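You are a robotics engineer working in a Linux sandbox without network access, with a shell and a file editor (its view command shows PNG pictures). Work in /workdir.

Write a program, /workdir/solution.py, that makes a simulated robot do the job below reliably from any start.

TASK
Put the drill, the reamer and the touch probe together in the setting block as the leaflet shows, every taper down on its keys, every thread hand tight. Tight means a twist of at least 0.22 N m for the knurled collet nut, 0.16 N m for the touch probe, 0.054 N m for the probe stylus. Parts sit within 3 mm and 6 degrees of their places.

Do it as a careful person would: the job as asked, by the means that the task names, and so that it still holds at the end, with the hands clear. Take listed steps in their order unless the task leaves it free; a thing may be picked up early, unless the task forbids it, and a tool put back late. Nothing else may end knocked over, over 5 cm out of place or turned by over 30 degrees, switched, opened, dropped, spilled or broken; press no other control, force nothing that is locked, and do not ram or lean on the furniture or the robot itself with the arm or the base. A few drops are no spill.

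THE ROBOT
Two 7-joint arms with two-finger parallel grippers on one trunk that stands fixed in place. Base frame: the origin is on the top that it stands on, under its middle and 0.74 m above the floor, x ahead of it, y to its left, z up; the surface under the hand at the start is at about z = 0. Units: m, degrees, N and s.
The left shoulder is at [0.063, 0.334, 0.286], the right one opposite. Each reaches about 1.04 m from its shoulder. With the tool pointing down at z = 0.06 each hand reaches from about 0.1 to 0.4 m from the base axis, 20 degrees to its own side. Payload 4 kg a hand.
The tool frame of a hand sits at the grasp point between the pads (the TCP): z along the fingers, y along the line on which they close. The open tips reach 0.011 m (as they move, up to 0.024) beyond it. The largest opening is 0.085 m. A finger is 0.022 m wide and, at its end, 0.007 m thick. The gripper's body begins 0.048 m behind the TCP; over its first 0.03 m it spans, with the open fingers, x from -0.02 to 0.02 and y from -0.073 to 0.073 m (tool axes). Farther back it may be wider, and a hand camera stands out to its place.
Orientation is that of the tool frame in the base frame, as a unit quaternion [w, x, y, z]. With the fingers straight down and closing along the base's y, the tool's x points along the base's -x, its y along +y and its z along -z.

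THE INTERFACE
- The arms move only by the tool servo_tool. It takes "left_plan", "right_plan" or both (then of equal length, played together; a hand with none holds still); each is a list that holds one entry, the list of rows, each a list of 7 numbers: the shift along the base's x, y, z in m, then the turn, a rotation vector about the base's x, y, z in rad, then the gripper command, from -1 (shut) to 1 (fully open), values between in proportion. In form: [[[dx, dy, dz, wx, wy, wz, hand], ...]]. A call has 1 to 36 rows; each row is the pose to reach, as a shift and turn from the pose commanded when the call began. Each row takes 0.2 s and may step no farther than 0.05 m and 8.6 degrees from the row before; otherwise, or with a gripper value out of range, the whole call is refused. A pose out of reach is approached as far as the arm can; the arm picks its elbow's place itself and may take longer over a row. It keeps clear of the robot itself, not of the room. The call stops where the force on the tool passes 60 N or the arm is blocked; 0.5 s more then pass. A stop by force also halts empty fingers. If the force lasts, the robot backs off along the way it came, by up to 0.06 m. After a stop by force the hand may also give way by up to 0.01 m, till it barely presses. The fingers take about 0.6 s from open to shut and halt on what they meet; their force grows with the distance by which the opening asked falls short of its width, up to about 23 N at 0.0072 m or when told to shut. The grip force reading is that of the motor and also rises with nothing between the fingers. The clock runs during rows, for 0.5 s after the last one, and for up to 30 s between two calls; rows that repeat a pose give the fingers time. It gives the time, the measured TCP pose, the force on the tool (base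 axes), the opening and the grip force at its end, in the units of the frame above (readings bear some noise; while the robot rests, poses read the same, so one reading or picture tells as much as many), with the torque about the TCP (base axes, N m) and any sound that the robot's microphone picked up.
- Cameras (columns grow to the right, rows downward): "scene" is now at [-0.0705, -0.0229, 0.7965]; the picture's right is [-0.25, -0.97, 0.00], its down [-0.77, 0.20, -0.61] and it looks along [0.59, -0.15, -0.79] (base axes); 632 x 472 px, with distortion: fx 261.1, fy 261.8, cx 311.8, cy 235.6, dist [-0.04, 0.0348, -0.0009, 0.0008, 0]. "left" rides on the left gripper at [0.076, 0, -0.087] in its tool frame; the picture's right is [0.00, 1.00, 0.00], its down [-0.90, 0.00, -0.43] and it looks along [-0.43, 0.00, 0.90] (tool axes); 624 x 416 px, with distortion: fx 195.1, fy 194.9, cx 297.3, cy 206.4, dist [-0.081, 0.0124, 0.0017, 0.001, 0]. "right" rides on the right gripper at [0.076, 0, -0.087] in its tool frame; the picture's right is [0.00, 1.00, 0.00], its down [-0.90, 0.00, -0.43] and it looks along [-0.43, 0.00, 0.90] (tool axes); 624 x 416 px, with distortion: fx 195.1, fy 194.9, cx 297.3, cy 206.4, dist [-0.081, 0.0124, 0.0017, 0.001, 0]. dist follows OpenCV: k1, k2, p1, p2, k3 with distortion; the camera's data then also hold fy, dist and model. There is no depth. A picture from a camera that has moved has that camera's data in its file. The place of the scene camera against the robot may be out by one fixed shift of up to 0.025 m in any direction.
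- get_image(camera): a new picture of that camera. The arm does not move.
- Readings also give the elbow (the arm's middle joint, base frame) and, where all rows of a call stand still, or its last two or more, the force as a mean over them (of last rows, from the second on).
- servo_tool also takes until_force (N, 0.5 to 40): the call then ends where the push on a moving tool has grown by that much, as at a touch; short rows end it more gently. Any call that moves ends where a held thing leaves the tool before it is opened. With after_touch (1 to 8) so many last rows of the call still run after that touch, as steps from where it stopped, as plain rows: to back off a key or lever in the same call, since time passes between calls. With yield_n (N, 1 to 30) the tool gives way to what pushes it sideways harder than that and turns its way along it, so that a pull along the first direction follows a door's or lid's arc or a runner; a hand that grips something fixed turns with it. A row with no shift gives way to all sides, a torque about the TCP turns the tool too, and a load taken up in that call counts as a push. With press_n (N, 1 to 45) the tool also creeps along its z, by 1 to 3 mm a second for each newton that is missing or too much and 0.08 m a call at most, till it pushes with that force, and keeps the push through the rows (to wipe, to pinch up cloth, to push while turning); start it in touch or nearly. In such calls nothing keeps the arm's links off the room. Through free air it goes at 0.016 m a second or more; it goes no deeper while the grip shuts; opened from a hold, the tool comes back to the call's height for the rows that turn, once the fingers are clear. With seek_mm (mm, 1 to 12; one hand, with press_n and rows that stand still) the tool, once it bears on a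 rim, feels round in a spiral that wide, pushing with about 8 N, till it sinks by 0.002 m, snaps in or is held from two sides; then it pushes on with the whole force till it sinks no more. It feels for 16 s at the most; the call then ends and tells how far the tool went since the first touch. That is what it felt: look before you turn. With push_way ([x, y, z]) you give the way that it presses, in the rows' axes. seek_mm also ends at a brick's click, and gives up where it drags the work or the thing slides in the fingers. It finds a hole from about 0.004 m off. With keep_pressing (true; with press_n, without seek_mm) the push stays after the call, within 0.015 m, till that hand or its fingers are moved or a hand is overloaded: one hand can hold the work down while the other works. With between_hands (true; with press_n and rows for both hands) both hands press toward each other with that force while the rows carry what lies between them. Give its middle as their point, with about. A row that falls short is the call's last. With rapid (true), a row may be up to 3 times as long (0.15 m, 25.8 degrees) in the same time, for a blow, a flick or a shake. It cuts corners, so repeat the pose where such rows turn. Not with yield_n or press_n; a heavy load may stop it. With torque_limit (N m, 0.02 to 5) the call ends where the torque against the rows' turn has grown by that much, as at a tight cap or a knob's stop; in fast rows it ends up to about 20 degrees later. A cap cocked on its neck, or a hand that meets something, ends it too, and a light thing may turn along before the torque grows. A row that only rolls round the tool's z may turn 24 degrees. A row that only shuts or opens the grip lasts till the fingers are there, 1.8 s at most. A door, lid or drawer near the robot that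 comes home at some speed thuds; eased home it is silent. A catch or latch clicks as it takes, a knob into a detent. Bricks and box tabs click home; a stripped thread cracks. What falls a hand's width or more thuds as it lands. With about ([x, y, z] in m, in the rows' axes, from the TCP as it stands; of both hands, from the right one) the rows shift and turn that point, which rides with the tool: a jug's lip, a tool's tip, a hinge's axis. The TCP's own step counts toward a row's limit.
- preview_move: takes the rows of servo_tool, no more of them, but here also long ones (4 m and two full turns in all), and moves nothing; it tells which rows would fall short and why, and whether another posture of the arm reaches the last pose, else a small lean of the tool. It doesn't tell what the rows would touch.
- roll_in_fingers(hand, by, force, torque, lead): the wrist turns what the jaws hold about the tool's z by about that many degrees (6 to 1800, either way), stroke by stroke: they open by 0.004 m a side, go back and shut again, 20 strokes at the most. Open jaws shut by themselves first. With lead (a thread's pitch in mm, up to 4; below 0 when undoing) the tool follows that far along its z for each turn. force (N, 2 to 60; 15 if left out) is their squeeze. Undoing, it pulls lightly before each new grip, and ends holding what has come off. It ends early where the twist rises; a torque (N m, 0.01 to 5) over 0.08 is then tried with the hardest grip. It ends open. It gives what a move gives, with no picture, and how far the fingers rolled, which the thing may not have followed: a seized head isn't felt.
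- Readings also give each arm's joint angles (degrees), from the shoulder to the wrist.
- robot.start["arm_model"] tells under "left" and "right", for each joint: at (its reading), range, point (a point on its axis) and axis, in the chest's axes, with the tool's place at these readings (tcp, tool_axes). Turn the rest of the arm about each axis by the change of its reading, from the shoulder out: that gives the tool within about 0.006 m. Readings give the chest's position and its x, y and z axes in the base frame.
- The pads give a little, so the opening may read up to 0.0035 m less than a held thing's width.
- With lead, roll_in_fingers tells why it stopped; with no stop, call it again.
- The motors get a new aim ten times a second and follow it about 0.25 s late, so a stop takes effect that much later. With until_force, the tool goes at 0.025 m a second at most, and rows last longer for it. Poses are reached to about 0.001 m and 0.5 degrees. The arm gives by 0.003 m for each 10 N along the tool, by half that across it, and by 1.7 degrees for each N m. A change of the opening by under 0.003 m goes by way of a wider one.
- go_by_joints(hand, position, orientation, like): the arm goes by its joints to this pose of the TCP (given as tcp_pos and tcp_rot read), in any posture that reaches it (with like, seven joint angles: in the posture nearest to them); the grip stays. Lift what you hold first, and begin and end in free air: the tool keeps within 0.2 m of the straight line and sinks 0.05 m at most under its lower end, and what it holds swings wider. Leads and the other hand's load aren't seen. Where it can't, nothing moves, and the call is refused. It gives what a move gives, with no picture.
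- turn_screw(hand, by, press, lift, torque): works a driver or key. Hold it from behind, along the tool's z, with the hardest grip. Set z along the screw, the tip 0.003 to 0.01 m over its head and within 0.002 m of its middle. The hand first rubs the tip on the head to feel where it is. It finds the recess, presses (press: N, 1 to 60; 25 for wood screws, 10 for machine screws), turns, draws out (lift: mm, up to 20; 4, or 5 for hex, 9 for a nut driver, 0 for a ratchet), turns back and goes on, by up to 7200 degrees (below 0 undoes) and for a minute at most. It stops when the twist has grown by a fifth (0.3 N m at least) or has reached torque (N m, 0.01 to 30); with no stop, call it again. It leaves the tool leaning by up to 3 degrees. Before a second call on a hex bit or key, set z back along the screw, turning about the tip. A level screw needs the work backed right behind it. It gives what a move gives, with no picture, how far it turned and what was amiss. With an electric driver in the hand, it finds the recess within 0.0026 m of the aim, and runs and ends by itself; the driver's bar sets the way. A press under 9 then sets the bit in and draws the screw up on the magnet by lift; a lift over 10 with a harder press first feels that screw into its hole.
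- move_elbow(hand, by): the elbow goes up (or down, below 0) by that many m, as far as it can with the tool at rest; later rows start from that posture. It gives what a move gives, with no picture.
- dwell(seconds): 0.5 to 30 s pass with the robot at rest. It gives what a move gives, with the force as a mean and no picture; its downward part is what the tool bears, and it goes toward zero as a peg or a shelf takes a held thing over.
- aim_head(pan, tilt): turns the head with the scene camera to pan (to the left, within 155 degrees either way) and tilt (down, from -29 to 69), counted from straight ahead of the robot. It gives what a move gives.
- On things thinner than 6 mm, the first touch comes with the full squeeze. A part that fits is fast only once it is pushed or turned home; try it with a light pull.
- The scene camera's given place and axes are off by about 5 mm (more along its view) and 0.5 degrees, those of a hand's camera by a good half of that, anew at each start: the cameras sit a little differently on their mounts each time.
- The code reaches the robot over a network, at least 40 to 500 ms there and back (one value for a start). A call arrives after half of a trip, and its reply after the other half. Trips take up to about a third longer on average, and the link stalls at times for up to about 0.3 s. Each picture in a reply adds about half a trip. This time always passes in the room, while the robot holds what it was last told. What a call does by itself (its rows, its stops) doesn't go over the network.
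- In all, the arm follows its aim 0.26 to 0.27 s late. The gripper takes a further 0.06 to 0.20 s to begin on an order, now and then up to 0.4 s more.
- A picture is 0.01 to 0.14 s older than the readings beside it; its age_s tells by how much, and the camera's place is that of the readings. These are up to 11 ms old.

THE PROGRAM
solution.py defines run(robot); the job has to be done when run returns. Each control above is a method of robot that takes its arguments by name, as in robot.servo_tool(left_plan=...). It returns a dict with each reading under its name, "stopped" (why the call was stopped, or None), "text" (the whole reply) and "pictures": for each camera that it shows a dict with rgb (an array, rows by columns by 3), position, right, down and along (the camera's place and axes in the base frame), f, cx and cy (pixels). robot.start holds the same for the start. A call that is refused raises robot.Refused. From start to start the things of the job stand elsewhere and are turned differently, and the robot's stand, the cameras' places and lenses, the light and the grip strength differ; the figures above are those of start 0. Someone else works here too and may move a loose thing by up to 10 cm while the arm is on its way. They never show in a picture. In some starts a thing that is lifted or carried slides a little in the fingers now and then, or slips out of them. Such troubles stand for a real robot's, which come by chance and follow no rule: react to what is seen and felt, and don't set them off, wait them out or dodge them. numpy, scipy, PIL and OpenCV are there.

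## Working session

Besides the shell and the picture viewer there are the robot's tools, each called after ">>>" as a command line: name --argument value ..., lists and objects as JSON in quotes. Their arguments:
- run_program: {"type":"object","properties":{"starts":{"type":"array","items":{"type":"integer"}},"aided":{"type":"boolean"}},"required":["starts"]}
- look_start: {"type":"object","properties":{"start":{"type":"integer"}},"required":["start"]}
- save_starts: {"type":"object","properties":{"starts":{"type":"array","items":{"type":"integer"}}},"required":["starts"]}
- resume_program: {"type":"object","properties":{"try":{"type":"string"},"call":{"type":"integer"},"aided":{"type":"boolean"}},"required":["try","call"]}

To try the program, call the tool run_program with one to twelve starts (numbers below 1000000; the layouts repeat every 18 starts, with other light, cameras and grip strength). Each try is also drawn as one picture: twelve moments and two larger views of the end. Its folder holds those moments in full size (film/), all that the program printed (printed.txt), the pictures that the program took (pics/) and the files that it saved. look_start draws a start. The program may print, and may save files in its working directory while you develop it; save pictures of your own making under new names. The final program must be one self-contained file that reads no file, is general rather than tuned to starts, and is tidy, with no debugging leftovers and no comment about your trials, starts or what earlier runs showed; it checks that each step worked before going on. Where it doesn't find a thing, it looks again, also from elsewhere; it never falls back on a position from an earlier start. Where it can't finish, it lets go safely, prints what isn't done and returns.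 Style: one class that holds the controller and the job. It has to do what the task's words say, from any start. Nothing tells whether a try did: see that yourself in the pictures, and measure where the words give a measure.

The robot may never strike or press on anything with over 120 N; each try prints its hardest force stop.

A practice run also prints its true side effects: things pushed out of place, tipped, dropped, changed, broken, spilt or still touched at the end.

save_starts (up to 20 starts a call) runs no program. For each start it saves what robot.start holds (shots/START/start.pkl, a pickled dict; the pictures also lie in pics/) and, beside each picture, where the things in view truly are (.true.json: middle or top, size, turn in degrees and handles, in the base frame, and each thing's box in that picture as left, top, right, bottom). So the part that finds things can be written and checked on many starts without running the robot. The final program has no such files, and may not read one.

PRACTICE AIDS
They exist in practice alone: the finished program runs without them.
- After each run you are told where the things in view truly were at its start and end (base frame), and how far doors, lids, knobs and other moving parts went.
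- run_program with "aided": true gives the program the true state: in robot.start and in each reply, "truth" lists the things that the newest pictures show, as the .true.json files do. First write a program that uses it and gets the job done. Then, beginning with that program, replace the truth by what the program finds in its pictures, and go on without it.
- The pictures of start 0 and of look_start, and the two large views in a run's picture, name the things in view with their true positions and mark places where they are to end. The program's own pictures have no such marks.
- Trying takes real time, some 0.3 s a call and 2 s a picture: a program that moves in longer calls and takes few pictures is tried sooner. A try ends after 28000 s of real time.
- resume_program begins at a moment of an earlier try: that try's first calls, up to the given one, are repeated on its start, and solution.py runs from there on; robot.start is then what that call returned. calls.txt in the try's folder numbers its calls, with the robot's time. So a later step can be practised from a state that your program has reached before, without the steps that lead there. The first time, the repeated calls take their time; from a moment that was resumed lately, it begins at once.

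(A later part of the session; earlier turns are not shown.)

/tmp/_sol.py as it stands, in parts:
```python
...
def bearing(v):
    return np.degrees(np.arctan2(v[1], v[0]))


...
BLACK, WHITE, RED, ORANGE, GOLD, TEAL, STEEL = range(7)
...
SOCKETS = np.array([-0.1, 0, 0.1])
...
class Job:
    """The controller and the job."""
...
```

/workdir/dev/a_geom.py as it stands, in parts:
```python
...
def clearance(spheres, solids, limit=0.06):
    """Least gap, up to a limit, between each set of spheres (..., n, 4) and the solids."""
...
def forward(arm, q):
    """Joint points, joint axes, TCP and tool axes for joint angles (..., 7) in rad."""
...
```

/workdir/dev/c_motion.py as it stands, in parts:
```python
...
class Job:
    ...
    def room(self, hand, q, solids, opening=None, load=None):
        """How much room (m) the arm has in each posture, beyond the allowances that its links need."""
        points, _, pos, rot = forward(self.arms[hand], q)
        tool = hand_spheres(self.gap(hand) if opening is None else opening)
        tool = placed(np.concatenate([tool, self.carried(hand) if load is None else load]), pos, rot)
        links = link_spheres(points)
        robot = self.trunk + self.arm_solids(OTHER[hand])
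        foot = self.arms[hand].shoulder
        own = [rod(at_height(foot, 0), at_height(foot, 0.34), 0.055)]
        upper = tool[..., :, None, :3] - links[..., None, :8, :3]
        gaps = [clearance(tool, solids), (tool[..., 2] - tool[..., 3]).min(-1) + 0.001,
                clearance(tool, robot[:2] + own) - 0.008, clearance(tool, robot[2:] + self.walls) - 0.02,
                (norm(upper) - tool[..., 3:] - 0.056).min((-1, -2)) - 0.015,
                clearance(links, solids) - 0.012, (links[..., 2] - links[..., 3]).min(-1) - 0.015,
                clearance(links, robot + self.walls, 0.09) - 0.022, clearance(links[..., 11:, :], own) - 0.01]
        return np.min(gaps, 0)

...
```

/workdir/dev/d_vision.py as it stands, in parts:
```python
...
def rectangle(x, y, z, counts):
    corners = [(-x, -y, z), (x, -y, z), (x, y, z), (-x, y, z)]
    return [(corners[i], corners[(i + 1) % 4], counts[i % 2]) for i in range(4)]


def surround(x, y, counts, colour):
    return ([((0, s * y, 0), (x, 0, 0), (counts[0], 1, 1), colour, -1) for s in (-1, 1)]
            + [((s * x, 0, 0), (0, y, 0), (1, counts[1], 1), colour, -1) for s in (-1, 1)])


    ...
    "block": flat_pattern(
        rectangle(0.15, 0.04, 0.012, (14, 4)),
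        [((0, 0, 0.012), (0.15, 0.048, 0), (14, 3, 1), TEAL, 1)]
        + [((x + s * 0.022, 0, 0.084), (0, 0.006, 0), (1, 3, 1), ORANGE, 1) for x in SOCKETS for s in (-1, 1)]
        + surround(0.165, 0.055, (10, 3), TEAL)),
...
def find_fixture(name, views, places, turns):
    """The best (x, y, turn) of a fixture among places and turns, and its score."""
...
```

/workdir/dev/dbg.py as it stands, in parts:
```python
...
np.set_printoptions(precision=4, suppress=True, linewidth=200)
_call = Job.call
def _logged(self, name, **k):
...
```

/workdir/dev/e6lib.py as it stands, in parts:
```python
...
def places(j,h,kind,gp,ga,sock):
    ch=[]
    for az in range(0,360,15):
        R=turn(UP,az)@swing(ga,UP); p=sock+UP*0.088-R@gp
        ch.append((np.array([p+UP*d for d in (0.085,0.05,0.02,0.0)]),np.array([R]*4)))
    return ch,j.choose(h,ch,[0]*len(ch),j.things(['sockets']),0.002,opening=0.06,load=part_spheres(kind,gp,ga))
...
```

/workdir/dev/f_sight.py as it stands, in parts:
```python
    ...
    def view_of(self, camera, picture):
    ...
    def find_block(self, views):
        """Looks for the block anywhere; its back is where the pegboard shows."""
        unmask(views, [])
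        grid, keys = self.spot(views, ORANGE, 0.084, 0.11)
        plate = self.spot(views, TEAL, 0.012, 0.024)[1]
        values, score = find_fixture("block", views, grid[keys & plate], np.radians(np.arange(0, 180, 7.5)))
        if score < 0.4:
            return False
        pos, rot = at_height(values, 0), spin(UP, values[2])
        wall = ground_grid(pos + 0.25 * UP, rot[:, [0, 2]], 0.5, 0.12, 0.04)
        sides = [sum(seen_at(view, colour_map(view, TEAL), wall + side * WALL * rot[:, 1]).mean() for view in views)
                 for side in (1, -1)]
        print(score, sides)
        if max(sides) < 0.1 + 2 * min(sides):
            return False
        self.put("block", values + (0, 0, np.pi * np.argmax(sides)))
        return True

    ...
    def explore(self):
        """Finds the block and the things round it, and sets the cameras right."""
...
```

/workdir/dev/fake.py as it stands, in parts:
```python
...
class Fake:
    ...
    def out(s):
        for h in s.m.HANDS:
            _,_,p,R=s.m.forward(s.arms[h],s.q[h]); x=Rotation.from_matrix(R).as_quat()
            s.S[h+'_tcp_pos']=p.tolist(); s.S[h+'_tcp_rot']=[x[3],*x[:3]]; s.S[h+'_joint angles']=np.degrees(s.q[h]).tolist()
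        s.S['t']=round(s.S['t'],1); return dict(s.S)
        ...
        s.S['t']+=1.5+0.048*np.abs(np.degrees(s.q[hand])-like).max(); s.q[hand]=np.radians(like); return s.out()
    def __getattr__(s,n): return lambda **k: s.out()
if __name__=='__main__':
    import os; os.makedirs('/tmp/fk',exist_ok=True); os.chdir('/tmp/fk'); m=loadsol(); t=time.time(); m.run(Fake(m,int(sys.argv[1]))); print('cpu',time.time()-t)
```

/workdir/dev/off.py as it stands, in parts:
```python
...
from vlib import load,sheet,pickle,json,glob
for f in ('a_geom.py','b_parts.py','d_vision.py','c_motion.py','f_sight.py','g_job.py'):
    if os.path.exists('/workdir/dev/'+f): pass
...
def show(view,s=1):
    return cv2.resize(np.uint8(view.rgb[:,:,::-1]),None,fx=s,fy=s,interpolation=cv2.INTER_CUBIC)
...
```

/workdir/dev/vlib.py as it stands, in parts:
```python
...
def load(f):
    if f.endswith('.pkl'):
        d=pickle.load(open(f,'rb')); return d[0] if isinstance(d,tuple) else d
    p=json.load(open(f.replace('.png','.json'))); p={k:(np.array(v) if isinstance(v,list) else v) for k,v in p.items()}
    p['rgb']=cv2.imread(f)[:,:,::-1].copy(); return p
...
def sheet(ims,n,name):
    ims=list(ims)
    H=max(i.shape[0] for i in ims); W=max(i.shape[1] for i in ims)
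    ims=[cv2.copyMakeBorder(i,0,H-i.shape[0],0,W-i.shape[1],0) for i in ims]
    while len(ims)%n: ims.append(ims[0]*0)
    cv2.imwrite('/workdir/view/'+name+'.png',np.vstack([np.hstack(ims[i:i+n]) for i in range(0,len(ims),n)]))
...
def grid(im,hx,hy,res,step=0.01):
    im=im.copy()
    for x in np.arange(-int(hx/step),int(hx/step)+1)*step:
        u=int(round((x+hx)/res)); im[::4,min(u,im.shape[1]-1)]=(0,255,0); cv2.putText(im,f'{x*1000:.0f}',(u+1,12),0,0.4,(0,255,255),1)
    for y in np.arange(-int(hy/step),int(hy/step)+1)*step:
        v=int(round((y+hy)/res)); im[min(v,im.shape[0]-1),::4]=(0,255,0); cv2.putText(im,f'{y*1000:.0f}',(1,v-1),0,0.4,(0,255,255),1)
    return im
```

View /workdir/view/t1.png

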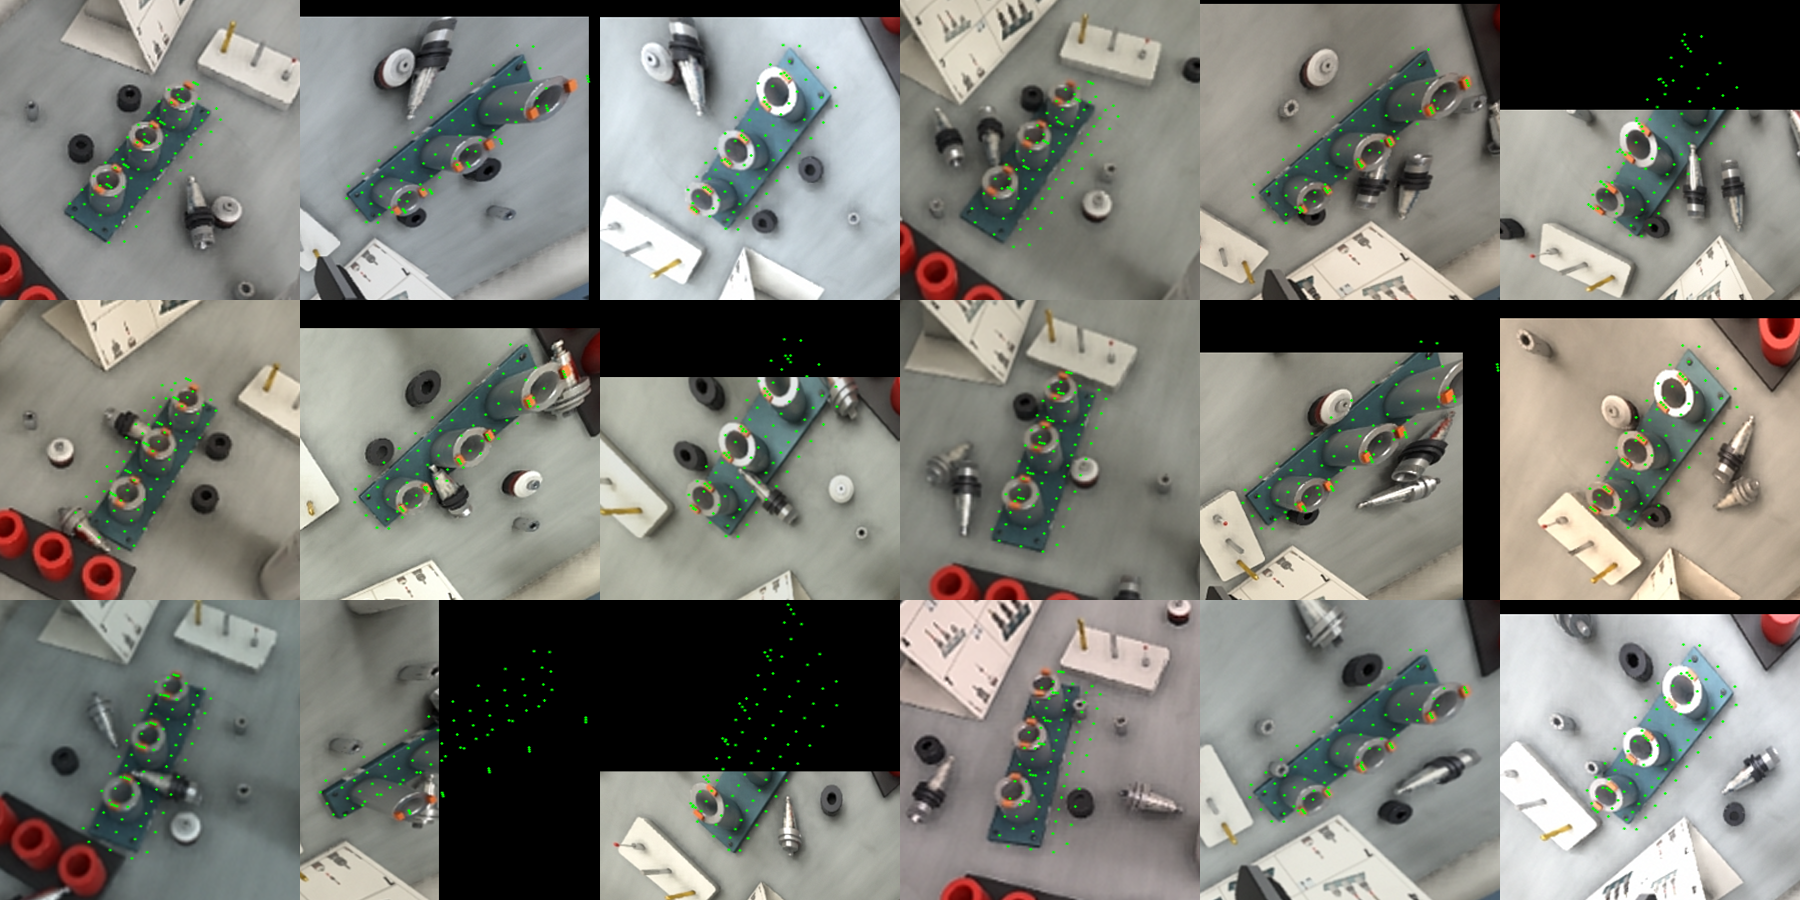

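```bash
cd /workdir/dev; python - <<'EOF'
import re
s=open('d_vision.py').read()
s=s.replace('''def surround(x, y, counts, colour):''','''def circle(x, y, z, radius, count):
    corners = [(x + radius * np.cos(a), y + radius * np.sin(a), z) for a in np.linspace(0, 2 * np.pi, count + 1)]
    return [(a, b, 1) for a, b in zip(corners, corners[1:])]


def surround(x, y, counts, colour):''')
s=s.replace('''        rectangle(0.15, 0.04, 0.012, (14, 4)),
        [((0, 0, 0.012), (0.15, 0.048, 0), (14, 3, 1), TEAL, 1)]
''','''        rectangle(0.15, 0.04, 0.012, (14, 4)) + [line for x in SOCKETS for line in circle(x, 0, 0.077, 0.017, 12)],
        [((x, 0, 0.012), (0.012, 0.045, 0), (2, 4, 1), TEAL, 1) for x in (-0.138, -0.05, 0.05, 0.138)]
''')
open('d_vision.py','w').write(s)
s=open('f_sight.py').read()
s=s.replace('''        values, score = find_fixture("block", views, grid[keys & plate], np.radians(np.arange(0, 180, 7.5)))
        if score < 0.4:''','''        values, score = max((find_fixture("block", [view], grid[keys & plate], np.radians(np.arange(0, 180, 7.5)))
                             for view in views), key=lambda fit: fit[1])
        if score < 0.4:''')
open('f_sight.py','w').write(s)
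EOF
cat > t1.py <<'EOF'
from off import *
class R: pass
for n in sorted(map(int,os.listdir('/workdir/shots'))):
    r=R(); r.start=pickle.load(open(f'/workdir/shots/{n}/start.pkl','rb'))
    j=Job(r)
    views=[j.view_of(c,p) for c,p in r.start['pictures'].items()]
    print(n,end=' ')
    ok=j.find_block(views)
    print('    ',ok and (j.places['block'][0],round(bearing(j.places['block'][1][:,0]),1)))
EOF
python t1.py | paste - -
```

```text
0 0.8926096601082258 [np.float32(0.0), np.float32(0.37377387)]	     (array([ 0.3445, -0.2207,  0.    ]), np.float64(-45.1))
1 0.8960294586263204 [np.float32(0.0), np.float32(0.4142813)]	     (array([ 0.3722, -0.186 ,  0.    ]), np.float64(-45.0))
2 1.007049269554233 [np.float32(0.0), np.float32(0.32681632)]	     (array([ 0.3823, -0.1853,  0.    ]), np.float64(-44.7))
3 0.8488635470469794 [np.float32(0.0), np.float32(0.40895706)]	     (array([ 0.3808, -0.2007,  0.    ]), np.float64(-45.5))
4 0.8190491266564972 [np.float32(0.0), np.float32(0.34467226)]	     (array([0.2904, 0.2418, 0.    ]), np.float64(-90.4))
5 0.9273333029495157 [np.float32(0.0), np.float32(0.33264604)]	     (array([ 0.3774, -0.1836,  0.    ]), np.float64(-45.2))
6 0.8981569124418394 [np.float32(0.0), np.float32(0.2687155)]	     (array([ 0.379 , -0.1943,  0.    ]), np.float64(-45.2))
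7 1.0536586303016926 [np.float32(0.0), np.float32(0.27690327)]	     (array([ 0.3801, -0.1837,  0.    ]), np.float64(-44.9))
8 0.9499217091095552 [np.float32(0.0), np.float32(0.4144761)]	     (array([ 0.3037, -0.1197,  0.    ]), np.float64(-44.9))
9 0.807249019281906 [np.float32(0.0), np.float32(0.42074952)]	     (array([ 0.3058, -0.1854,  0.    ]), np.float64(-44.6))
10 0.8121578232793694 [np.float32(0.0), np.float32(0.35018766)]	     (array([ 0.3799, -0.185 ,  0.    ]), np.float64(-44.6))
11 0.9827683748383271 [np.float32(0.0), np.float32(0.3466651)]	     (array([ 0.3751, -0.1923,  0.    ]), np.float64(-45.1))
12 0.9106265583582092 [np.float32(0.0), np.float32(0.43662077)]	     (array([ 0.3773, -0.1882,  0.    ]), np.float64(-44.7))
13 0.8942650059818538 [np.float32(0.0), np.float32(0.35752848)]	     (array([ 0.3387, -0.2239,  0.    ]), np.float64(-45.5))
14 0.899905856251247 [np.float32(0.0), np.float32(0.33000728)]	     (array([ 0.3738, -0.1893,  0.    ]), np.float64(-43.8))
15 0.8460976957860156 [np.float32(0.00051123893), np.float32(0.31040025)]	     (array([ 0.3114, -0.1148,  0.    ]), np.float64(-45.4))
16 0.9581805922483143 [np.float32(0.0), np.float32(0.28487787)]	     (array([ 0.3769, -0.194 ,  0.    ]), np.float64(-44.7))
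17 0.941960032571826 [np.float32(0.0), np.float32(0.45487183)]	     (array([ 0.3768, -0.1891,  0.    ]), np.float64(-45.1))
18 0.877610612300302 [np.float32(0.0), np.float32(0.3783886)]	     (array([ 0.3394, -0.2249,  0.    ]), np.float64(-45.2))
22 0.9309436969066921 [np.float32(0.0), np.float32(0.29157573)]	     (array([0.2869, 0.2513, 0.    ]), np.float64(-89.8))
25 0.9583279172269007 [np.float32(0.0), np.float32(0.40801805)]	     (array([ 0.3782, -0.19  ,  0.    ]), np.float64(-45.2))
26 0.8144350682776722 [np.float32(0.0), np.float32(0.4051204)]	     (array([ 0.3116, -0.1175,  0.    ]), np.float64(-45.4))
40 0.8738284399569558 [np.float32(0.0), np.float32(0.40896586)]	     (array([0.2825, 0.2463, 0.    ]), np.float64(-90.1))
1004 0.963908433980835 [np.float32(0.0), np.float32(0.31572545)]	     (array([ 0.3797, -0.1886,  0.    ]), np.float64(-45.4))
5003 0.9005315484184968 [np.float32(0.0), np.float32(0.32464644)]	     (array([ 0.3735, -0.1935,  0.    ]), np.float64(-44.3))
```

```bash
cd /workdir/dev; cat > e9.py <<'EOF'

def run(robot):
    j=Job(robot)
    t=time.process_time()
    try:
        views=j.explore()
        print('places',{k:(v[0][:2].round(4).tolist(),round(bearing(v[1][:,0]),2)) for k,v in j.places.items()})
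        print('mounts',j.mounts, len(j.marks), np.sqrt(np.mean(j.fit.fun**2)))
    except Exception: print(traceback.format_exc()[-900:])
    print('cpu',time.process_time()-t,'t',j.state['t'])
EOF
cat a_geom.py b_parts.py d_vision.py c_motion.py f_sight.py dbg.py e9.py > ../solution.py; cd ..; python -c "import ast;ast.parse(open('solution.py').read())"
```

```text
(no output)
```

>>> run_program --starts '[0,4,7,9]' --aided true

```text
start 0: the program ran to its end; ended at 2 s after 2 calls; force stops 0; side effects: none; picture: runs/015_start0/film.png
truly, at the start (base frame, m): collet chuck middle [0.302, -0.032, 0.023], turned -89.0 degrees; collet middle [0.289, -0.275, 0.017], turned -30.0 degrees; collet chuck middle [0.231, -0.124, 0.035], turned -29.0 degrees; collet middle [0.176, 0.132, 0.017], turned -177.0 degrees; twist drill middle [0.543, -0.413, 0.049], turned -40.0 degrees; reamer middle [0.505, -0.459, 0.042], turned -40.0 degrees; probe shank middle [0.39, -0.055, 0.018], turned -174.0 degrees; knurled collet nut middle [0.191, -0.261, 0.014], turned -123.0 degrees; knurled collet nut middle [0.274, -0.391, 0.014], turned -159.0 degrees; touch probe middle [0.176, -0.41, 0.021], turned -66.0 degrees; probe stylus middle [0.466, -0.505, 0.043], turned -40.0 degrees; tool board middle [0.505, -0.459, 0.011], turned -40.0 degrees; leaflet middle [0.741, -0.239, 0.133], turned -46.0 degrees; taper carrier middle [0.141, -0.064, 0.037], turned -45.0 degrees
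truly, at the end (base frame, m): collet chuck middle [0.302, -0.032, 0.023], turned -89.0 degrees; collet middle [0.289, -0.275, 0.017], turned -30.0 degrees; collet chuck middle [0.231, -0.124, 0.035], turned -29.0 degrees; collet middle [0.176, 0.132, 0.017], turned -177.0 degrees; twist drill middle [0.543, -0.413, 0.049], turned -40.0 degrees; reamer middle [0.505, -0.459, 0.042], turned -40.0 degrees; probe shank middle [0.39, -0.055, 0.018], turned -174.0 degrees; knurled collet nut middle [0.191, -0.261, 0.014], turned -123.0 degrees; knurled collet nut middle [0.274, -0.391, 0.014], turned -159.0 degrees; touch probe middle [0.176, -0.41, 0.021], turned -66.0 degrees; probe stylus middle [0.466, -0.505, 0.043], turned -40.0 degrees; tool board middle [0.505, -0.459, 0.011], turned -40.0 degrees; leaflet middle [0.741, -0.239, 0.133], turned -46.0 degrees; taper carrier middle [0.141, -0.064, 0.037], turned -45.0 degrees
   view 1 scene
   view 2 right
   view 3 left
0.8926096601082258 [np.float32(0.0), np.float32(0.37377387)]
   #1 t1.5 l 2r [0.0,0.0,54.8] 0d  -> [451.8,-81.4,329.3] F[0.0,0.4,-0.8] Mz-0.02 o85.2 
   #2 t2.3 r 1r [0.0,0.0,1.5] 0d  -> [389.6,-440.2,329.6] F[0.0,0.1,0.0] Mz-0.01 o85.4 
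Traceback (most recent call last):
  File "solution.py", line 1108, in run
    views=j.explore()
  File "solution.py", line 1064, in explore
    self.use(hand)
    ~~~~~~~~^^^^^^
  File "solution.py", line 1043, in use
    self.park(OTHER[hand])
    ~~~~~~~~~^^^^^^^^^^^^^
  File "solution.py", line 881, in park
    self.travel(hand, self.raised(hand))
    ~~~~~~~~~~~^^^^^^^^^^^^^^^^^^^^^^^^^
  File "solution.py", line 865, in travel
    for posture in self.route(hand, goal, self.things() if solids is None else solids):
                   ~~~~~~~~~~^^^^^^^^^^^^^^^^^^^^^^^^^^^^^^^^^^^^^^^^^^^^^^^^^^^^^^^^^
  File "solution.py", line 824, in route
    raise Setback(f"the {hand} arm finds no way")
<run_path>.Setback: the right arm finds no way

cpu 0.569779476 t 2.3

start 4: the program ran to its end; ended at 2 s after 2 calls; force stops 0; side effects: none; picture: runs/015_start4/film.png
truly, at the start (base frame, m): collet chuck middle [0.376, 0.449, 0.023], turned -2.0 degrees; collet middle [0.084, 0.073, 0.017], turned -156.0 degrees; collet chuck middle [0.217, 0.26, 0.023], turned -39.0 degrees; collet middle [0.184, 0.305, 0.017], turned -160.0 degrees; twist drill middle [0.334, -0.056, 0.049], turned -115.0 degrees; reamer middle [0.279, -0.031, 0.042], turned -115.0 degrees; probe shank middle [0.412, 0.638, 0.019], turned 18.0 degrees; knurled collet nut middle [0.413, 0.194, 0.014], turned 142.0 degrees; knurled collet nut middle [0.152, 0.244, 0.014], turned -30.0 degrees; touch probe middle [0.062, 0.199, 0.021], turned -52.0 degrees; probe stylus middle [0.225, -0.006, 0.043], turned -115.0 degrees; leaflet middle [0.557, -0.029, 0.133], turned -90.0 degrees; tool board middle [0.279, -0.031, 0.011], turned -115.0 degrees; taper carrier middle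 [0.29, 0.553, 0.037], turned -101.0 degrees
truly, at the end (base frame, m): collet chuck middle [0.376, 0.449, 0.023], turned -2.0 degrees; collet middle [0.084, 0.073, 0.017], turned -156.0 degrees; collet chuck middle [0.217, 0.26, 0.023], turned -39.0 degrees; collet middle [0.184, 0.305, 0.017], turned -160.0 degrees; twist drill middle [0.334, -0.056, 0.049], turned -115.0 degrees; reamer middle [0.279, -0.031, 0.042], turned -115.0 degrees; probe shank middle [0.412, 0.638, 0.019], turned 18.0 degrees; knurled collet nut middle [0.413, 0.194, 0.014], turned 142.0 degrees; knurled collet nut middle [0.152, 0.244, 0.014], turned -30.0 degrees; touch probe middle [0.062, 0.199, 0.021], turned -52.0 degrees; probe stylus middle [0.225, -0.006, 0.043], turned -115.0 degrees; leaflet middle [0.557, -0.029, 0.133], turned -90.0 degrees; tool board middle [0.279, -0.031, 0.011], turned -115.0 degrees; taper carrier middle [0.29, 0.553, 0.037], turned -101.0 degrees
   view 1 scene
   view 2 right
   view 3 left
0.8190491266564972 [np.float32(0.0), np.float32(0.34467226)]
   #1 t1.3 l 1r [0.0,0.0,11.5] 0d  -> [457.8,573.2,331.0] F[0.3,0.3,0.1] Mz-0.01 o85.1 
   #2 t2.3 r 2r [0.0,0.0,55.6] 0d  -> [374.9,20.4,330.3] F[0.4,0.8,0.8] Mz0.04 o85.2 
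Traceback (most recent call last):
  File "solution.py", line 1108, in run
    views=j.explore()
  File "solution.py", line 1064, in explore
    self.use(hand)
    ~~~~~~~~^^^^^^
  File "solution.py", line 1043, in use
    self.park(OTHER[hand])
    ~~~~~~~~~^^^^^^^^^^^^^
  File "solution.py", line 881, in park
    self.travel(hand, self.raised(hand))
    ~~~~~~~~~~~^^^^^^^^^^^^^^^^^^^^^^^^^
  File "solution.py", line 865, in travel
    for posture in self.route(hand, goal, self.things() if solids is None else solids):
                   ~~~~~~~~~~^^^^^^^^^^^^^^^^^^^^^^^^^^^^^^^^^^^^^^^^^^^^^^^^^^^^^^^^^
  File "solution.py", line 824, in route
    raise Setback(f"the {hand} arm finds no way")
<run_path>.Setback: the left arm finds no way

cpu 0.549653108 t 2.3

start 7: the program ran to its end; ended at 2 s after 2 calls; force stops 0; side effects: none; picture: runs/015_start7/film.png
truly, at the start (base frame, m): collet chuck middle [0.276, -0.049, 0.024], turned -122.0 degrees; collet middle [0.531, -0.216, 0.017], turned -141.0 degrees; collet chuck middle [0.232, -0.232, 0.02], turned 5.0 degrees; collet middle [0.206, -0.278, 0.011], turned -20.0 degrees; twist drill middle [0.596, -0.342, 0.049], turned -63.0 degrees; reamer middle [0.543, -0.369, 0.042], turned -63.0 degrees; probe shank middle [0.132, 0.064, 0.019], turned -15.0 degrees; knurled collet nut middle [0.374, -0.396, 0.014], turned -47.0 degrees; knurled collet nut middle [0.486, -0.048, 0.014], turned -144.0 degrees; touch probe middle [0.32, -0.332, 0.021], turned 171.0 degrees; probe stylus middle [0.489, -0.396, 0.043], turned -63.0 degrees; leaflet middle [0.737, -0.192, 0.133], turned -42.0 degrees; tool board middle [0.543, -0.369, 0.011], turned -63.0 degrees
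truly, at the end (base frame, m): collet chuck middle [0.276, -0.049, 0.024], turned -122.0 degrees; collet middle [0.531, -0.216, 0.017], turned -141.0 degrees; collet chuck middle [0.232, -0.232, 0.02], turned 5.0 degrees; collet middle [0.206, -0.278, 0.011], turned -20.0 degrees; twist drill middle [0.596, -0.342, 0.049], turned -63.0 degrees; reamer middle [0.543, -0.369, 0.042], turned -63.0 degrees; probe shank middle [0.132, 0.064, 0.019], turned -15.0 degrees; knurled collet nut middle [0.374, -0.396, 0.014], turned -47.0 degrees; knurled collet nut middle [0.486, -0.048, 0.014], turned -144.0 degrees; touch probe middle [0.32, -0.332, 0.021], turned 171.0 degrees; probe stylus middle [0.489, -0.396, 0.043], turned -63.0 degrees; tool board middle [0.543, -0.369, 0.011], turned -63.0 degrees; leaflet middle [0.737, -0.192, 0.133], turned -42.0 degrees
   view 1 scene
   view 2 right
   view 3 left
1.0536586303016926 [np.float32(0.0), np.float32(0.27690113)]
   #1 t1.5 l 2r [0.0,0.0,34.8] 0d  -> [541.6,12.4,329.8] F[-0.6,-0.6,-0.2] Mz0.0 o85.2 
   #2 t2.3 r 1r [0.0,0.0,7.5] 0d  -> [453.5,-526.6,330.1] F[0.5,-0.1,0.7] Mz0.0 o85.2 
Traceback (most recent call last):
  File "solution.py", line 1108, in run
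    views=j.explore()
  File "solution.py", line 1064, in explore
    self.use(hand)
    ~~~~~~~~^^^^^^
  File "solution.py", line 1043, in use
    self.park(OTHER[hand])
    ~~~~~~~~~^^^^^^^^^^^^^
  File "solution.py", line 881, in park
    self.travel(hand, self.raised(hand))
    ~~~~~~~~~~~^^^^^^^^^^^^^^^^^^^^^^^^^
  File "solution.py", line 865, in travel
    for posture in self.route(hand, goal, self.things() if solids is None else solids):
                   ~~~~~~~~~~^^^^^^^^^^^^^^^^^^^^^^^^^^^^^^^^^^^^^^^^^^^^^^^^^^^^^^^^^
  File "solution.py", line 824, in route
    raise Setback(f"the {hand} arm finds no way")
<run_path>.Setback: the right arm finds no way

cpu 0.5445380310000001 t 2.3

start 9: the program ran to its end; ended at 3 s after 2 calls; force stops 0; side effects: none; picture: runs/015_start9/film.png
truly, at the start (base frame, m): collet chuck middle [0.186, 0.155, 0.023], turned 60.0 degrees; collet middle [0.439, 0.003, 0.017], turned 164.0 degrees; collet chuck middle [0.373, -0.171, 0.024], turned 135.0 degrees; collet middle [0.026, -0.151, 0.017], turned -178.0 degrees; twist drill middle [0.398, -0.42, 0.049], turned -54.0 degrees; reamer middle [0.349, -0.456, 0.042], turned -54.0 degrees; probe shank middle [0.216, -0.043, 0.023], turned 124.0 degrees; knurled collet nut middle [0.223, -0.246, 0.014], turned 8.0 degrees; knurled collet nut middle [0.311, -0.301, 0.014], turned -38.0 degrees; touch probe middle [0.364, -0.035, 0.021], turned -174.0 degrees; probe stylus middle [0.301, -0.491, 0.043], turned -54.0 degrees; tool board middle [0.349, -0.456, 0.011], turned -54.0 degrees; leaflet middle [0.706, -0.291, 0.133], turned -61.0 degrees; taper carrier middle [0.178, 0.011, 0.037], turned -41.0 degrees
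truly, at the end (base frame, m): collet chuck middle [0.186, 0.155, 0.023], turned 60.0 degrees; collet middle [0.439, 0.003, 0.017], turned 164.0 degrees; collet chuck middle [0.373, -0.171, 0.024], turned 135.0 degrees; collet middle [0.026, -0.151, 0.017], turned -178.0 degrees; twist drill middle [0.398, -0.42, 0.049], turned -54.0 degrees; reamer middle [0.349, -0.456, 0.042], turned -54.0 degrees; probe shank middle [0.216, -0.043, 0.023], turned 124.0 degrees; knurled collet nut middle [0.223, -0.246, 0.014], turned 8.0 degrees; knurled collet nut middle [0.311, -0.301, 0.014], turned -38.0 degrees; touch probe middle [0.364, -0.035, 0.021], turned -174.0 degrees; probe stylus middle [0.301, -0.491, 0.043], turned -54.0 degrees; tool board middle [0.349, -0.456, 0.011], turned -54.0 degrees; leaflet middle [0.706, -0.291, 0.133], turned -61.0 degrees; taper carrier middle [0.178, 0.011, 0.037], turned -41.0 degrees
   view 1 scene
   view 2 right
   view 3 left
0.807249019281906 [np.float32(0.0), np.float32(0.42074952)]
   #1 t1.4 l 1r [0.0,0.0,0.0] 0d  -> [459.3,-25.4,368.1] F[0.3,0.5,-0.2] Mz0.0 o85.1 
   #2 t2.4 r 1r [0.0,0.0,0.0] 0d  -> [393.4,-438.4,353.9] F[-0.1,0.2,0.0] Mz-0.02 o85.2 
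Traceback (most recent call last):
  File "solution.py", line 1108, in run
    views=j.explore()
  File "solution.py", line 1064, in explore
    self.use(hand)
    ~~~~~~~~^^^^^^
  File "solution.py", line 1043, in use
    self.park(OTHER[hand])
    ~~~~~~~~~^^^^^^^^^^^^^
  File "solution.py", line 881, in park
    self.travel(hand, self.raised(hand))
    ~~~~~~~~~~~^^^^^^^^^^^^^^^^^^^^^^^^^
  File "solution.py", line 865, in travel
    for posture in self.route(hand, goal, self.things() if solids is None else solids):
                   ~~~~~~~~~~^^^^^^^^^^^^^^^^^^^^^^^^^^^^^^^^^^^^^^^^^^^^^^^^^^^^^^^^^
  File "solution.py", line 824, in route
    raise Setback(f"the {hand} arm finds no way")
<run_path>.Setback: the right arm finds no way

cpu 0.572434279 t 2.4
```

```bash
cd /workdir/dev; python - <<'EOF'
s=open('c_motion.py').read()
s=s.replace("clearance(links, solids) - 0.012,","clearance(links[..., 2:, :], solids) - 0.012,")
open('c_motion.py','w').write(s)
s=open('dbg.py').read()
s=s.replace("_call = Job.call","""import builtins
say = builtins.print
def print(*a, **k):
    with open('log.txt', 'a') as f: builtins.print(*a, file=f)
_call = Job.call""")
open('dbg.py','w').write(s)
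s=open('e9.py').read()
s=s.replace("print(","say(")
open('e9.py','w').write(s)
s=open('fake.py').read()
s=s.replace("    def __getattr__","""    def get_image(s,camera):
        p=dict(s.start['pictures'][camera])
        if camera!='scene':
            _,_,q,R=s.m.forward(s.arms[camera],s.q[camera]); p['position']=q+R@s.m.CAMERA; p['right']=R@[0,1,0]; p['down']=R@[-.9,0,-.436]; p['along']=R@[-.436,0,.9]
        return dict(s.out(),pictures={camera:p})
    def __getattr__""")
s=s.replace("os.chdir('/tmp/fk');","os.chdir('/tmp/fk'); os.system('rm -f log.txt');")
open('fake.py','w').write(s)
EOF
cat > build.sh <<'EOF'
#!/bin/bash
cd /workdir/dev; cat a_geom.py b_parts.py d_vision.py c_motion.py f_sight.py $(ls g_job.py h_steps.py 2>/dev/null) "$@" > ../solution.py; python -c "import ast;ast.parse(open('/workdir/solution.py').read())"
EOF
chmod +x build.sh; ./build.sh dbg.py e9.py; python fake.py 0; cut -c1-150 /tmp/fk/log.txt
```

```text
Traceback (most recent call last):
  File "/workdir/solution.py", line 1112, in run
    views=j.explore()
  File "/workdir/solution.py", line 1073, in explore
    self.calibrate(views)
    ~~~~~~~~~~~~~~^^^^^^^
  File "/workdir/solution.py", line 970, in calibrate
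    start = np.concatenate([[*self.places[name][0][:2], np.radians(bearing(self.places[name][1][:, 0]))]
                              ~~~~~~~~~~~^^^^^^
KeyError: 'carrier'

cpu 3.866832112 t 77.0
cpu 3.568206548690796
   view 1 scene
   view 2 right
   view 3 left
0.8926096601082258 [np.float32(0.0), np.float32(0.37377387)]
   #1 t1.2 l 2r [0.0,0.0,54.8] 0d  -> [452.7,-81.1,330.1] F[0.6,-0.3,-0.5] Mz-0.02 o85.0 
   #2 t2.2 r 1r [0.0,0.0,1.2] 0d  -> [390.1,-439.6,330.0] F[0.8,0.2,0.3] Mz0.02 o85.0 
   #3 t5.5 r go_by_joints  -> [543.9,-579.8,743.2] F[0.8,0.2,0.3] Mz0.02 o85.0 
   #4 t8.8 r go_by_joints  -> [228.9,-425.8,1230.1] F[0.8,0.2,0.3] Mz0.02 o85.0 
   #5 t10.8 l 6r [-102.8,-68.8,-17.1] 0d  -> [349.9,-149.9,313.0] F[0.6,-0.3,-0.5] Mz-0.02 o85.0 
   view 4 left
   #7 t14.8 l 16r [136.0,5.0,-0.0] 90d  -> [485.9,-144.9,313.0] F[0.6,-0.3,-0.5] Mz-0.02 o85.0 
   view 5 left
   #9 t19.4 l go_by_joints  -> [137.8,-78.9,313.0] F[0.6,-0.3,-0.5] Mz-0.02 o85.0 
   view 6 left
   #11 t22.0 l 9r [-92.7,158.5,0.0] 45d  -> [45.2,79.6,313.0] F[0.6,-0.3,-0.5] Mz-0.02 o85.0 
   view 7 left
carrier [ 0.2355 -0.0898  0.4952] -0.17784566224826223
leaflet [ 0.3971 -0.6092 -0.1582] 0.403414428056745
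board [ 0.7653 -0.7932 -0.6821] 0.35524570953492274
   #13 t25.0 l 11r [201.2,-225.6,33.5] 27d  -> [246.4,-146.1,346.5] F[0.6,-0.3,-0.5] Mz-0.02 o85.0 
   view 8 left
   #15 t32.7 l go_by_joints  -> [324.4,-185.9,351.2] F[0.6,-0.3,-0.5] Mz-0.02 o85.0 
   view 9 left
   #17 t36.3 l 14r [65.7,42.5,379.7] 56d  -> [390.1,-143.4,730.9] F[0.6,-0.3,-0.5] Mz-0.02 o85.0 
   #18 t39.3 l go_by_joints  -> [163.5,6.7,1075.0] F[0.6,-0.3,-0.5] Mz-0.02 o85.0 
   #19 t42.9 l 14r [90.6,322.0,155.1] 69d  -> [254.2,328.7,1230.1] F[0.6,-0.3,-0.5] Mz-0.02 o85.0 
   #20 t47.7 r 20r [367.7,-113.8,-467.4] 74d  -> [596.6,-539.6,762.7] F[0.8,0.2,0.3] Mz0.02 o85.0 
   #21 t51.9 r 17r [-105.9,112.0,-449.7] 78d  -> [490.7,-427.7,313.0] F[0.8,0.2,0.3] Mz0.02 o85.0 
   view 10 right
   #23 t55.7 r 15r [-9.3,137.4,-0.0] 90d  -> [481.3,-290.2,313.0] F[0.8,0.2,0.3] Mz0.02 o85.0 
   view 11 right
   #25 t60.1 r go_by_joints  -> [76.7,-210.6,313.0] F[0.8,0.2,0.3] Mz0.02 o85.0 
   view 12 right
   #27 t63.5 r 13r [330.5,36.6,95.3] 44d  -> [407.3,-174.1,408.3] F[0.8,0.2,0.3] Mz0.02 o85.0 
   #28 t67.2 r go_by_joints  -> [650.3,-516.6,313.0] F[0.8,0.2,0.3] Mz0.02 o85.0 
   view 13 right
carrier [ 0.4935 -0.9756 -0.2545] 0.14150495882303776
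leaflet [ 0.7814 -0.7665 -0.4798] 0.23474006824122204
board [ 0.0067 -0.3315 -1.2832] 0.3772248015195915
   #30 t71.6 r 18r [-388.4,338.4,38.2] 45d  -> [261.9,-178.2,351.2] F[0.8,0.2,0.3] Mz0.02 o85.0 
   view 14 right
   #32 t77.0 r 23r [-41.8,29.3,-37.6] 152d  -> [220.2,-148.9,313.6] F[0.8,0.2,0.3] Mz0.02 o85.0 
   view 15 right
```

>>> run_program --starts '[0,4,7,9]' --aided true

```text
start 0: the program ran to its end; ended at 73 s after 33 calls; force stops 0; side effects: none; picture: runs/016_start0/film.png
truly, at the start (base frame, m): collet chuck middle [0.302, -0.032, 0.023], turned -89.0 degrees; collet middle [0.289, -0.275, 0.017], turned -30.0 degrees; collet chuck middle [0.231, -0.124, 0.035], turned -29.0 degrees; collet middle [0.176, 0.132, 0.017], turned -177.0 degrees; twist drill middle [0.543, -0.413, 0.049], turned -40.0 degrees; reamer middle [0.505, -0.459, 0.042], turned -40.0 degrees; probe shank middle [0.39, -0.055, 0.018], turned -174.0 degrees; knurled collet nut middle [0.191, -0.261, 0.014], turned -123.0 degrees; knurled collet nut middle [0.274, -0.391, 0.014], turned -159.0 degrees; touch probe middle [0.176, -0.41, 0.021], turned -66.0 degrees; probe stylus middle [0.466, -0.505, 0.043], turned -40.0 degrees; tool board middle [0.505, -0.459, 0.011], turned -40.0 degrees; leaflet middle [0.741, -0.239, 0.133], turned -46.0 degrees; taper carrier middle [0.141, -0.064, 0.037], turned -45.0 degrees
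truly, at the end (base frame, m): collet chuck middle [0.302, -0.032, 0.023], turned -89.0 degrees; collet middle [0.289, -0.275, 0.017], turned -30.0 degrees; collet chuck middle [0.231, -0.124, 0.035], turned -29.0 degrees; collet middle [0.176, 0.132, 0.017], turned -177.0 degrees; twist drill middle [0.543, -0.413, 0.049], turned -40.0 degrees; reamer middle [0.505, -0.459, 0.042], turned -40.0 degrees; probe shank middle [0.39, -0.055, 0.018], turned -174.0 degrees; knurled collet nut middle [0.191, -0.261, 0.014], turned -123.0 degrees; knurled collet nut middle [0.274, -0.391, 0.014], turned -159.0 degrees; touch probe middle [0.176, -0.41, 0.021], turned -66.0 degrees; probe stylus middle [0.466, -0.505, 0.043], turned -40.0 degrees; tool board middle [0.505, -0.459, 0.011], turned -40.0 degrees; leaflet middle [0.741, -0.239, 0.133], turned -46.0 degrees; taper carrier middle [0.141, -0.064, 0.037], turned -45.0 degrees
places {'block': ([0.3437, -0.2229], np.float64(-44.94)), 'carrier': ([0.1425, -0.0636], np.float64(-45.46)), 'board': ([0.0196, -0.1843], np.float64(44.83)), 'leaflet': ([-0.0037, -0.2405], np.float64(-90.4))}
mounts {'left': array([-0.0004, -0.0008, -0.004 ,  0.0046, -0.0029,  0.0087]), 'right': array([ 0.0018,  0.0016, -0.002 , -0.0001, -0.0004,  0.    ]), 'scene': array([0., 0., 0., 0., 0., 0.])} 49 1.0638785100863697
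cpu 5.194014376 t 73.2

start 4: the program ran to its end; ended at 72 s after 33 calls; force stops 0; side effects: none; picture: runs/016_start4/film.png
truly, at the start (base frame, m): collet chuck middle [0.376, 0.449, 0.023], turned -2.0 degrees; collet middle [0.084, 0.073, 0.017], turned -156.0 degrees; collet chuck middle [0.217, 0.26, 0.023], turned -39.0 degrees; collet middle [0.184, 0.305, 0.017], turned -160.0 degrees; twist drill middle [0.334, -0.056, 0.049], turned -115.0 degrees; reamer middle [0.279, -0.031, 0.042], turned -115.0 degrees; probe shank middle [0.412, 0.638, 0.019], turned 18.0 degrees; knurled collet nut middle [0.413, 0.194, 0.014], turned 142.0 degrees; knurled collet nut middle [0.152, 0.244, 0.014], turned -30.0 degrees; touch probe middle [0.062, 0.199, 0.021], turned -52.0 degrees; probe stylus middle [0.225, -0.006, 0.043], turned -115.0 degrees; leaflet middle [0.557, -0.029, 0.133], turned -90.0 degrees; tool board middle [0.279, -0.031, 0.011], turned -115.0 degrees; taper carrier middle [0.29, 0.553, 0.037], turned -101.0 degrees
truly, at the end (base frame, m): collet chuck middle [0.376, 0.449, 0.023], turned -2.0 degrees; collet middle [0.084, 0.073, 0.017], turned -156.0 degrees; collet chuck middle [0.217, 0.26, 0.023], turned -39.0 degrees; collet middle [0.184, 0.305, 0.017], turned -160.0 degrees; twist drill middle [0.334, -0.056, 0.049], turned -115.0 degrees; reamer middle [0.279, -0.031, 0.042], turned -115.0 degrees; probe shank middle [0.412, 0.638, 0.019], turned 18.0 degrees; knurled collet nut middle [0.413, 0.194, 0.014], turned 142.0 degrees; knurled collet nut middle [0.152, 0.244, 0.014], turned -30.0 degrees; touch probe middle [0.062, 0.199, 0.021], turned -52.0 degrees; probe stylus middle [0.225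, -0.006, 0.043], turned -115.0 degrees; tool board middle [0.279, -0.031, 0.011], turned -115.0 degrees; taper carrier middle [0.29, 0.553, 0.037], turned -101.0 degrees; leaflet middle [0.557, -0.029, 0.133], turned -90.0 degrees
places {'block': ([0.2853, 0.2493], np.float64(-90.01)), 'carrier': ([0.2902, 0.5515], np.float64(-100.55)), 'leaflet': ([0.5692, -0.2974], np.float64(-86.71)), 'board': ([0.4875, -0.4989], np.float64(179.87))}
mounts {'left': array([-0.0012, -0.0023, -0.0032, -0.0001, -0.0005,  0.0008]), 'right': array([ 0.0006,  0.    , -0.0078, -0.0008, -0.0029,  0.0042]), 'scene': array([0., 0., 0., 0., 0., 0.])} 46 0.8883783354131862
cpu 5.350074336 t 72.3

start 7: the program ran to its end; ended at 75 s after 33 calls; force stops 0; side effects: none; picture: runs/016_start7/film.png
truly, at the start (base frame, m): collet chuck middle [0.276, -0.049, 0.024], turned -122.0 degrees; collet middle [0.531, -0.216, 0.017], turned -141.0 degrees; collet chuck middle [0.232, -0.232, 0.02], turned 5.0 degrees; collet middle [0.206, -0.278, 0.011], turned -20.0 degrees; twist drill middle [0.596, -0.342, 0.049], turned -63.0 degrees; reamer middle [0.543, -0.369, 0.042], turned -63.0 degrees; probe shank middle [0.132, 0.064, 0.019], turned -15.0 degrees; knurled collet nut middle [0.374, -0.396, 0.014], turned -47.0 degrees; knurled collet nut middle [0.486, -0.048, 0.014], turned -144.0 degrees; touch probe middle [0.32, -0.332, 0.021], turned 171.0 degrees; probe stylus middle [0.489, -0.396, 0.043], turned -63.0 degrees; leaflet middle [0.737, -0.192, 0.133], turned -42.0 degrees; tool board middle [0.543, -0.369, 0.011], turned -63.0 degrees
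truly, at the end (base frame, m): collet chuck middle [0.276, -0.049, 0.024], turned -122.0 degrees; collet middle [0.531, -0.216, 0.017], turned -141.0 degrees; collet chuck middle [0.232, -0.232, 0.02], turned 5.0 degrees; collet middle [0.206, -0.278, 0.011], turned -20.0 degrees; twist drill middle [0.596, -0.342, 0.049], turned -63.0 degrees; reamer middle [0.543, -0.369, 0.042], turned -63.0 degrees; probe shank middle [0.132, 0.064, 0.019], turned -15.0 degrees; knurled collet nut middle [0.374, -0.396, 0.014], turned -47.0 degrees; knurled collet nut middle [0.486, -0.048, 0.014], turned -144.0 degrees; touch probe middle [0.32, -0.332, 0.021], turned 171.0 degrees; probe stylus middle [0.489, -0.396, 0.043], turned -63.0 degrees; taper carrier middle [0.177, -0.028, 0.037], turned -45.0 degrees; tool board middle [0.543, -0.369, 0.011], turned -63.0 degrees; leaflet middle [0.737, -0.192, 0.133], turned -42.0 degrees
places {'block': ([0.3777, -0.1882], np.float64(-45.11)), 'carrier': ([0.1794, -0.026], np.float64(-45.26)), 'leaflet': ([0.7032, -0.162], np.float64(-41.75)), 'board': ([0.6083, -0.0776], np.float64(-44.28))}
mounts {'left': array([-0.0028, -0.0023, -0.0031,  0.0059,  0.0015,  0.0007]), 'right': array([-0.0001, -0.0013,  0.0005,  0.002 , -0.0015,  0.0005]), 'scene': array([0., 0., 0., 0., 0., 0.])} 39 0.9550374735607093
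cpu 5.341750637 t 74.7

start 9: the program ran to its end; ended at 102 s after 37 calls; force stops 0; side effects: none; picture: runs/016_start9/film.png
truly, at the start (base frame, m): collet chuck middle [0.186, 0.155, 0.023], turned 60.0 degrees; collet middle [0.439, 0.003, 0.017], turned 164.0 degrees; collet chuck middle [0.373, -0.171, 0.024], turned 135.0 degrees; collet middle [0.026, -0.151, 0.017], turned -178.0 degrees; twist drill middle [0.398, -0.42, 0.049], turned -54.0 degrees; reamer middle [0.349, -0.456, 0.042], turned -54.0 degrees; probe shank middle [0.216, -0.043, 0.023], turned 124.0 degrees; knurled collet nut middle [0.223, -0.246, 0.014], turned 8.0 degrees; knurled collet nut middle [0.311, -0.301, 0.014], turned -38.0 degrees; touch probe middle [0.364, -0.035, 0.021], turned -174.0 degrees; probe stylus middle [0.301, -0.491, 0.043], turned -54.0 degrees; tool board middle [0.349, -0.456, 0.011], turned -54.0 degrees; leaflet middle [0.706, -0.291, 0.133], turned -61.0 degrees; taper carrier middle [0.178, 0.011, 0.037], turned -41.0 degrees
truly, at the end (base frame, m): collet chuck middle [0.186, 0.155, 0.023], turned 60.0 degrees; collet middle [0.439, 0.003, 0.017], turned 164.0 degrees; collet chuck middle [0.373, -0.171, 0.024], turned 135.0 degrees; collet middle [0.026, -0.151, 0.017], turned -178.0 degrees; twist drill middle [0.398, -0.42, 0.049], turned -54.0 degrees; reamer middle [0.349, -0.456, 0.042], turned -54.0 degrees; probe shank middle [0.216, -0.043, 0.023], turned 124.0 degrees; knurled collet nut middle [0.223, -0.246, 0.014], turned 8.0 degrees; knurled collet nut middle [0.311, -0.301, 0.014], turned -38.0 degrees; touch probe middle [0.364, -0.035, 0.021], turned -174.0 degrees; probe stylus middle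 [0.301, -0.491, 0.043], turned -54.0 degrees; taper carrier middle [0.178, 0.011, 0.037], turned -41.0 degrees; tool board middle [0.349, -0.456, 0.011], turned -54.0 degrees; leaflet middle [0.706, -0.291, 0.133], turned -61.0 degrees
places {'block': ([0.3079, -0.1876], np.float64(-44.98)), 'carrier': ([0.178, 0.0114], np.float64(-40.56)), 'leaflet': ([0.7647, -0.3717], np.float64(-59.07)), 'board': ([0.6045, -0.1994], np.float64(-146.25))}
mounts {'left': array([ 0.0008,  0.0001, -0.0013, -0.0001,  0.0034, -0.0031]), 'right': array([-0.0011, -0.0004,  0.0028, -0.001 ,  0.0005, -0.0034]), 'scene': array([0., 0., 0., 0., 0., 0.])} 39 0.9453801125874369
cpu 5.671316997 t 101.8
```

```bash
cd /workdir/dev; cat >> off.py <<'EOF'
class _R: pass
def replay(run,upto=99,calibrated=True):
    """Job + views from the dumps of a run"""
    n=int(run.split('start')[1]); fs=sorted(glob.glob(f'/workdir/runs/{run}/v*.pkl'))[:upto]
    ds=[pickle.load(open(f,'rb')) for f in fs]
    r=_R(); r.start=dict(ds[0][1]); r.start['pictures']={d[2]:d[0] for d in ds[:3]}
    j=Job(r); views=[j.view_of(d[2],d[0]) for d in ds[:3]]; j.find_block(views); truth={}
    views=[]
    for d in ds:
        j.state.update(d[1])
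        if d[2]!='scene': views.append(j.view_of(d[2],d[0]))
        for t in d[1].get('truth',[]): truth[(t['name'],round(t['centre'][0],2),round(t['centre'][1],2))]=t
    return j,views,list(truth.values())
EOF
cat > t2.py <<'EOF'
from off import *
j,views,truth=replay(sys.argv[1])
ims=[]
for v in views[:12]:
    im=show(v); im[v.hidden>0]=im[v.hidden>0]//2+np.uint8([0,60,0]); ims.append(im)
sheet(ims,3,'t2')
EOF
python t2.py 016_start0
```

```text
0.8926096601082258 [np.float32(0.0), np.float32(0.37377387)]
```

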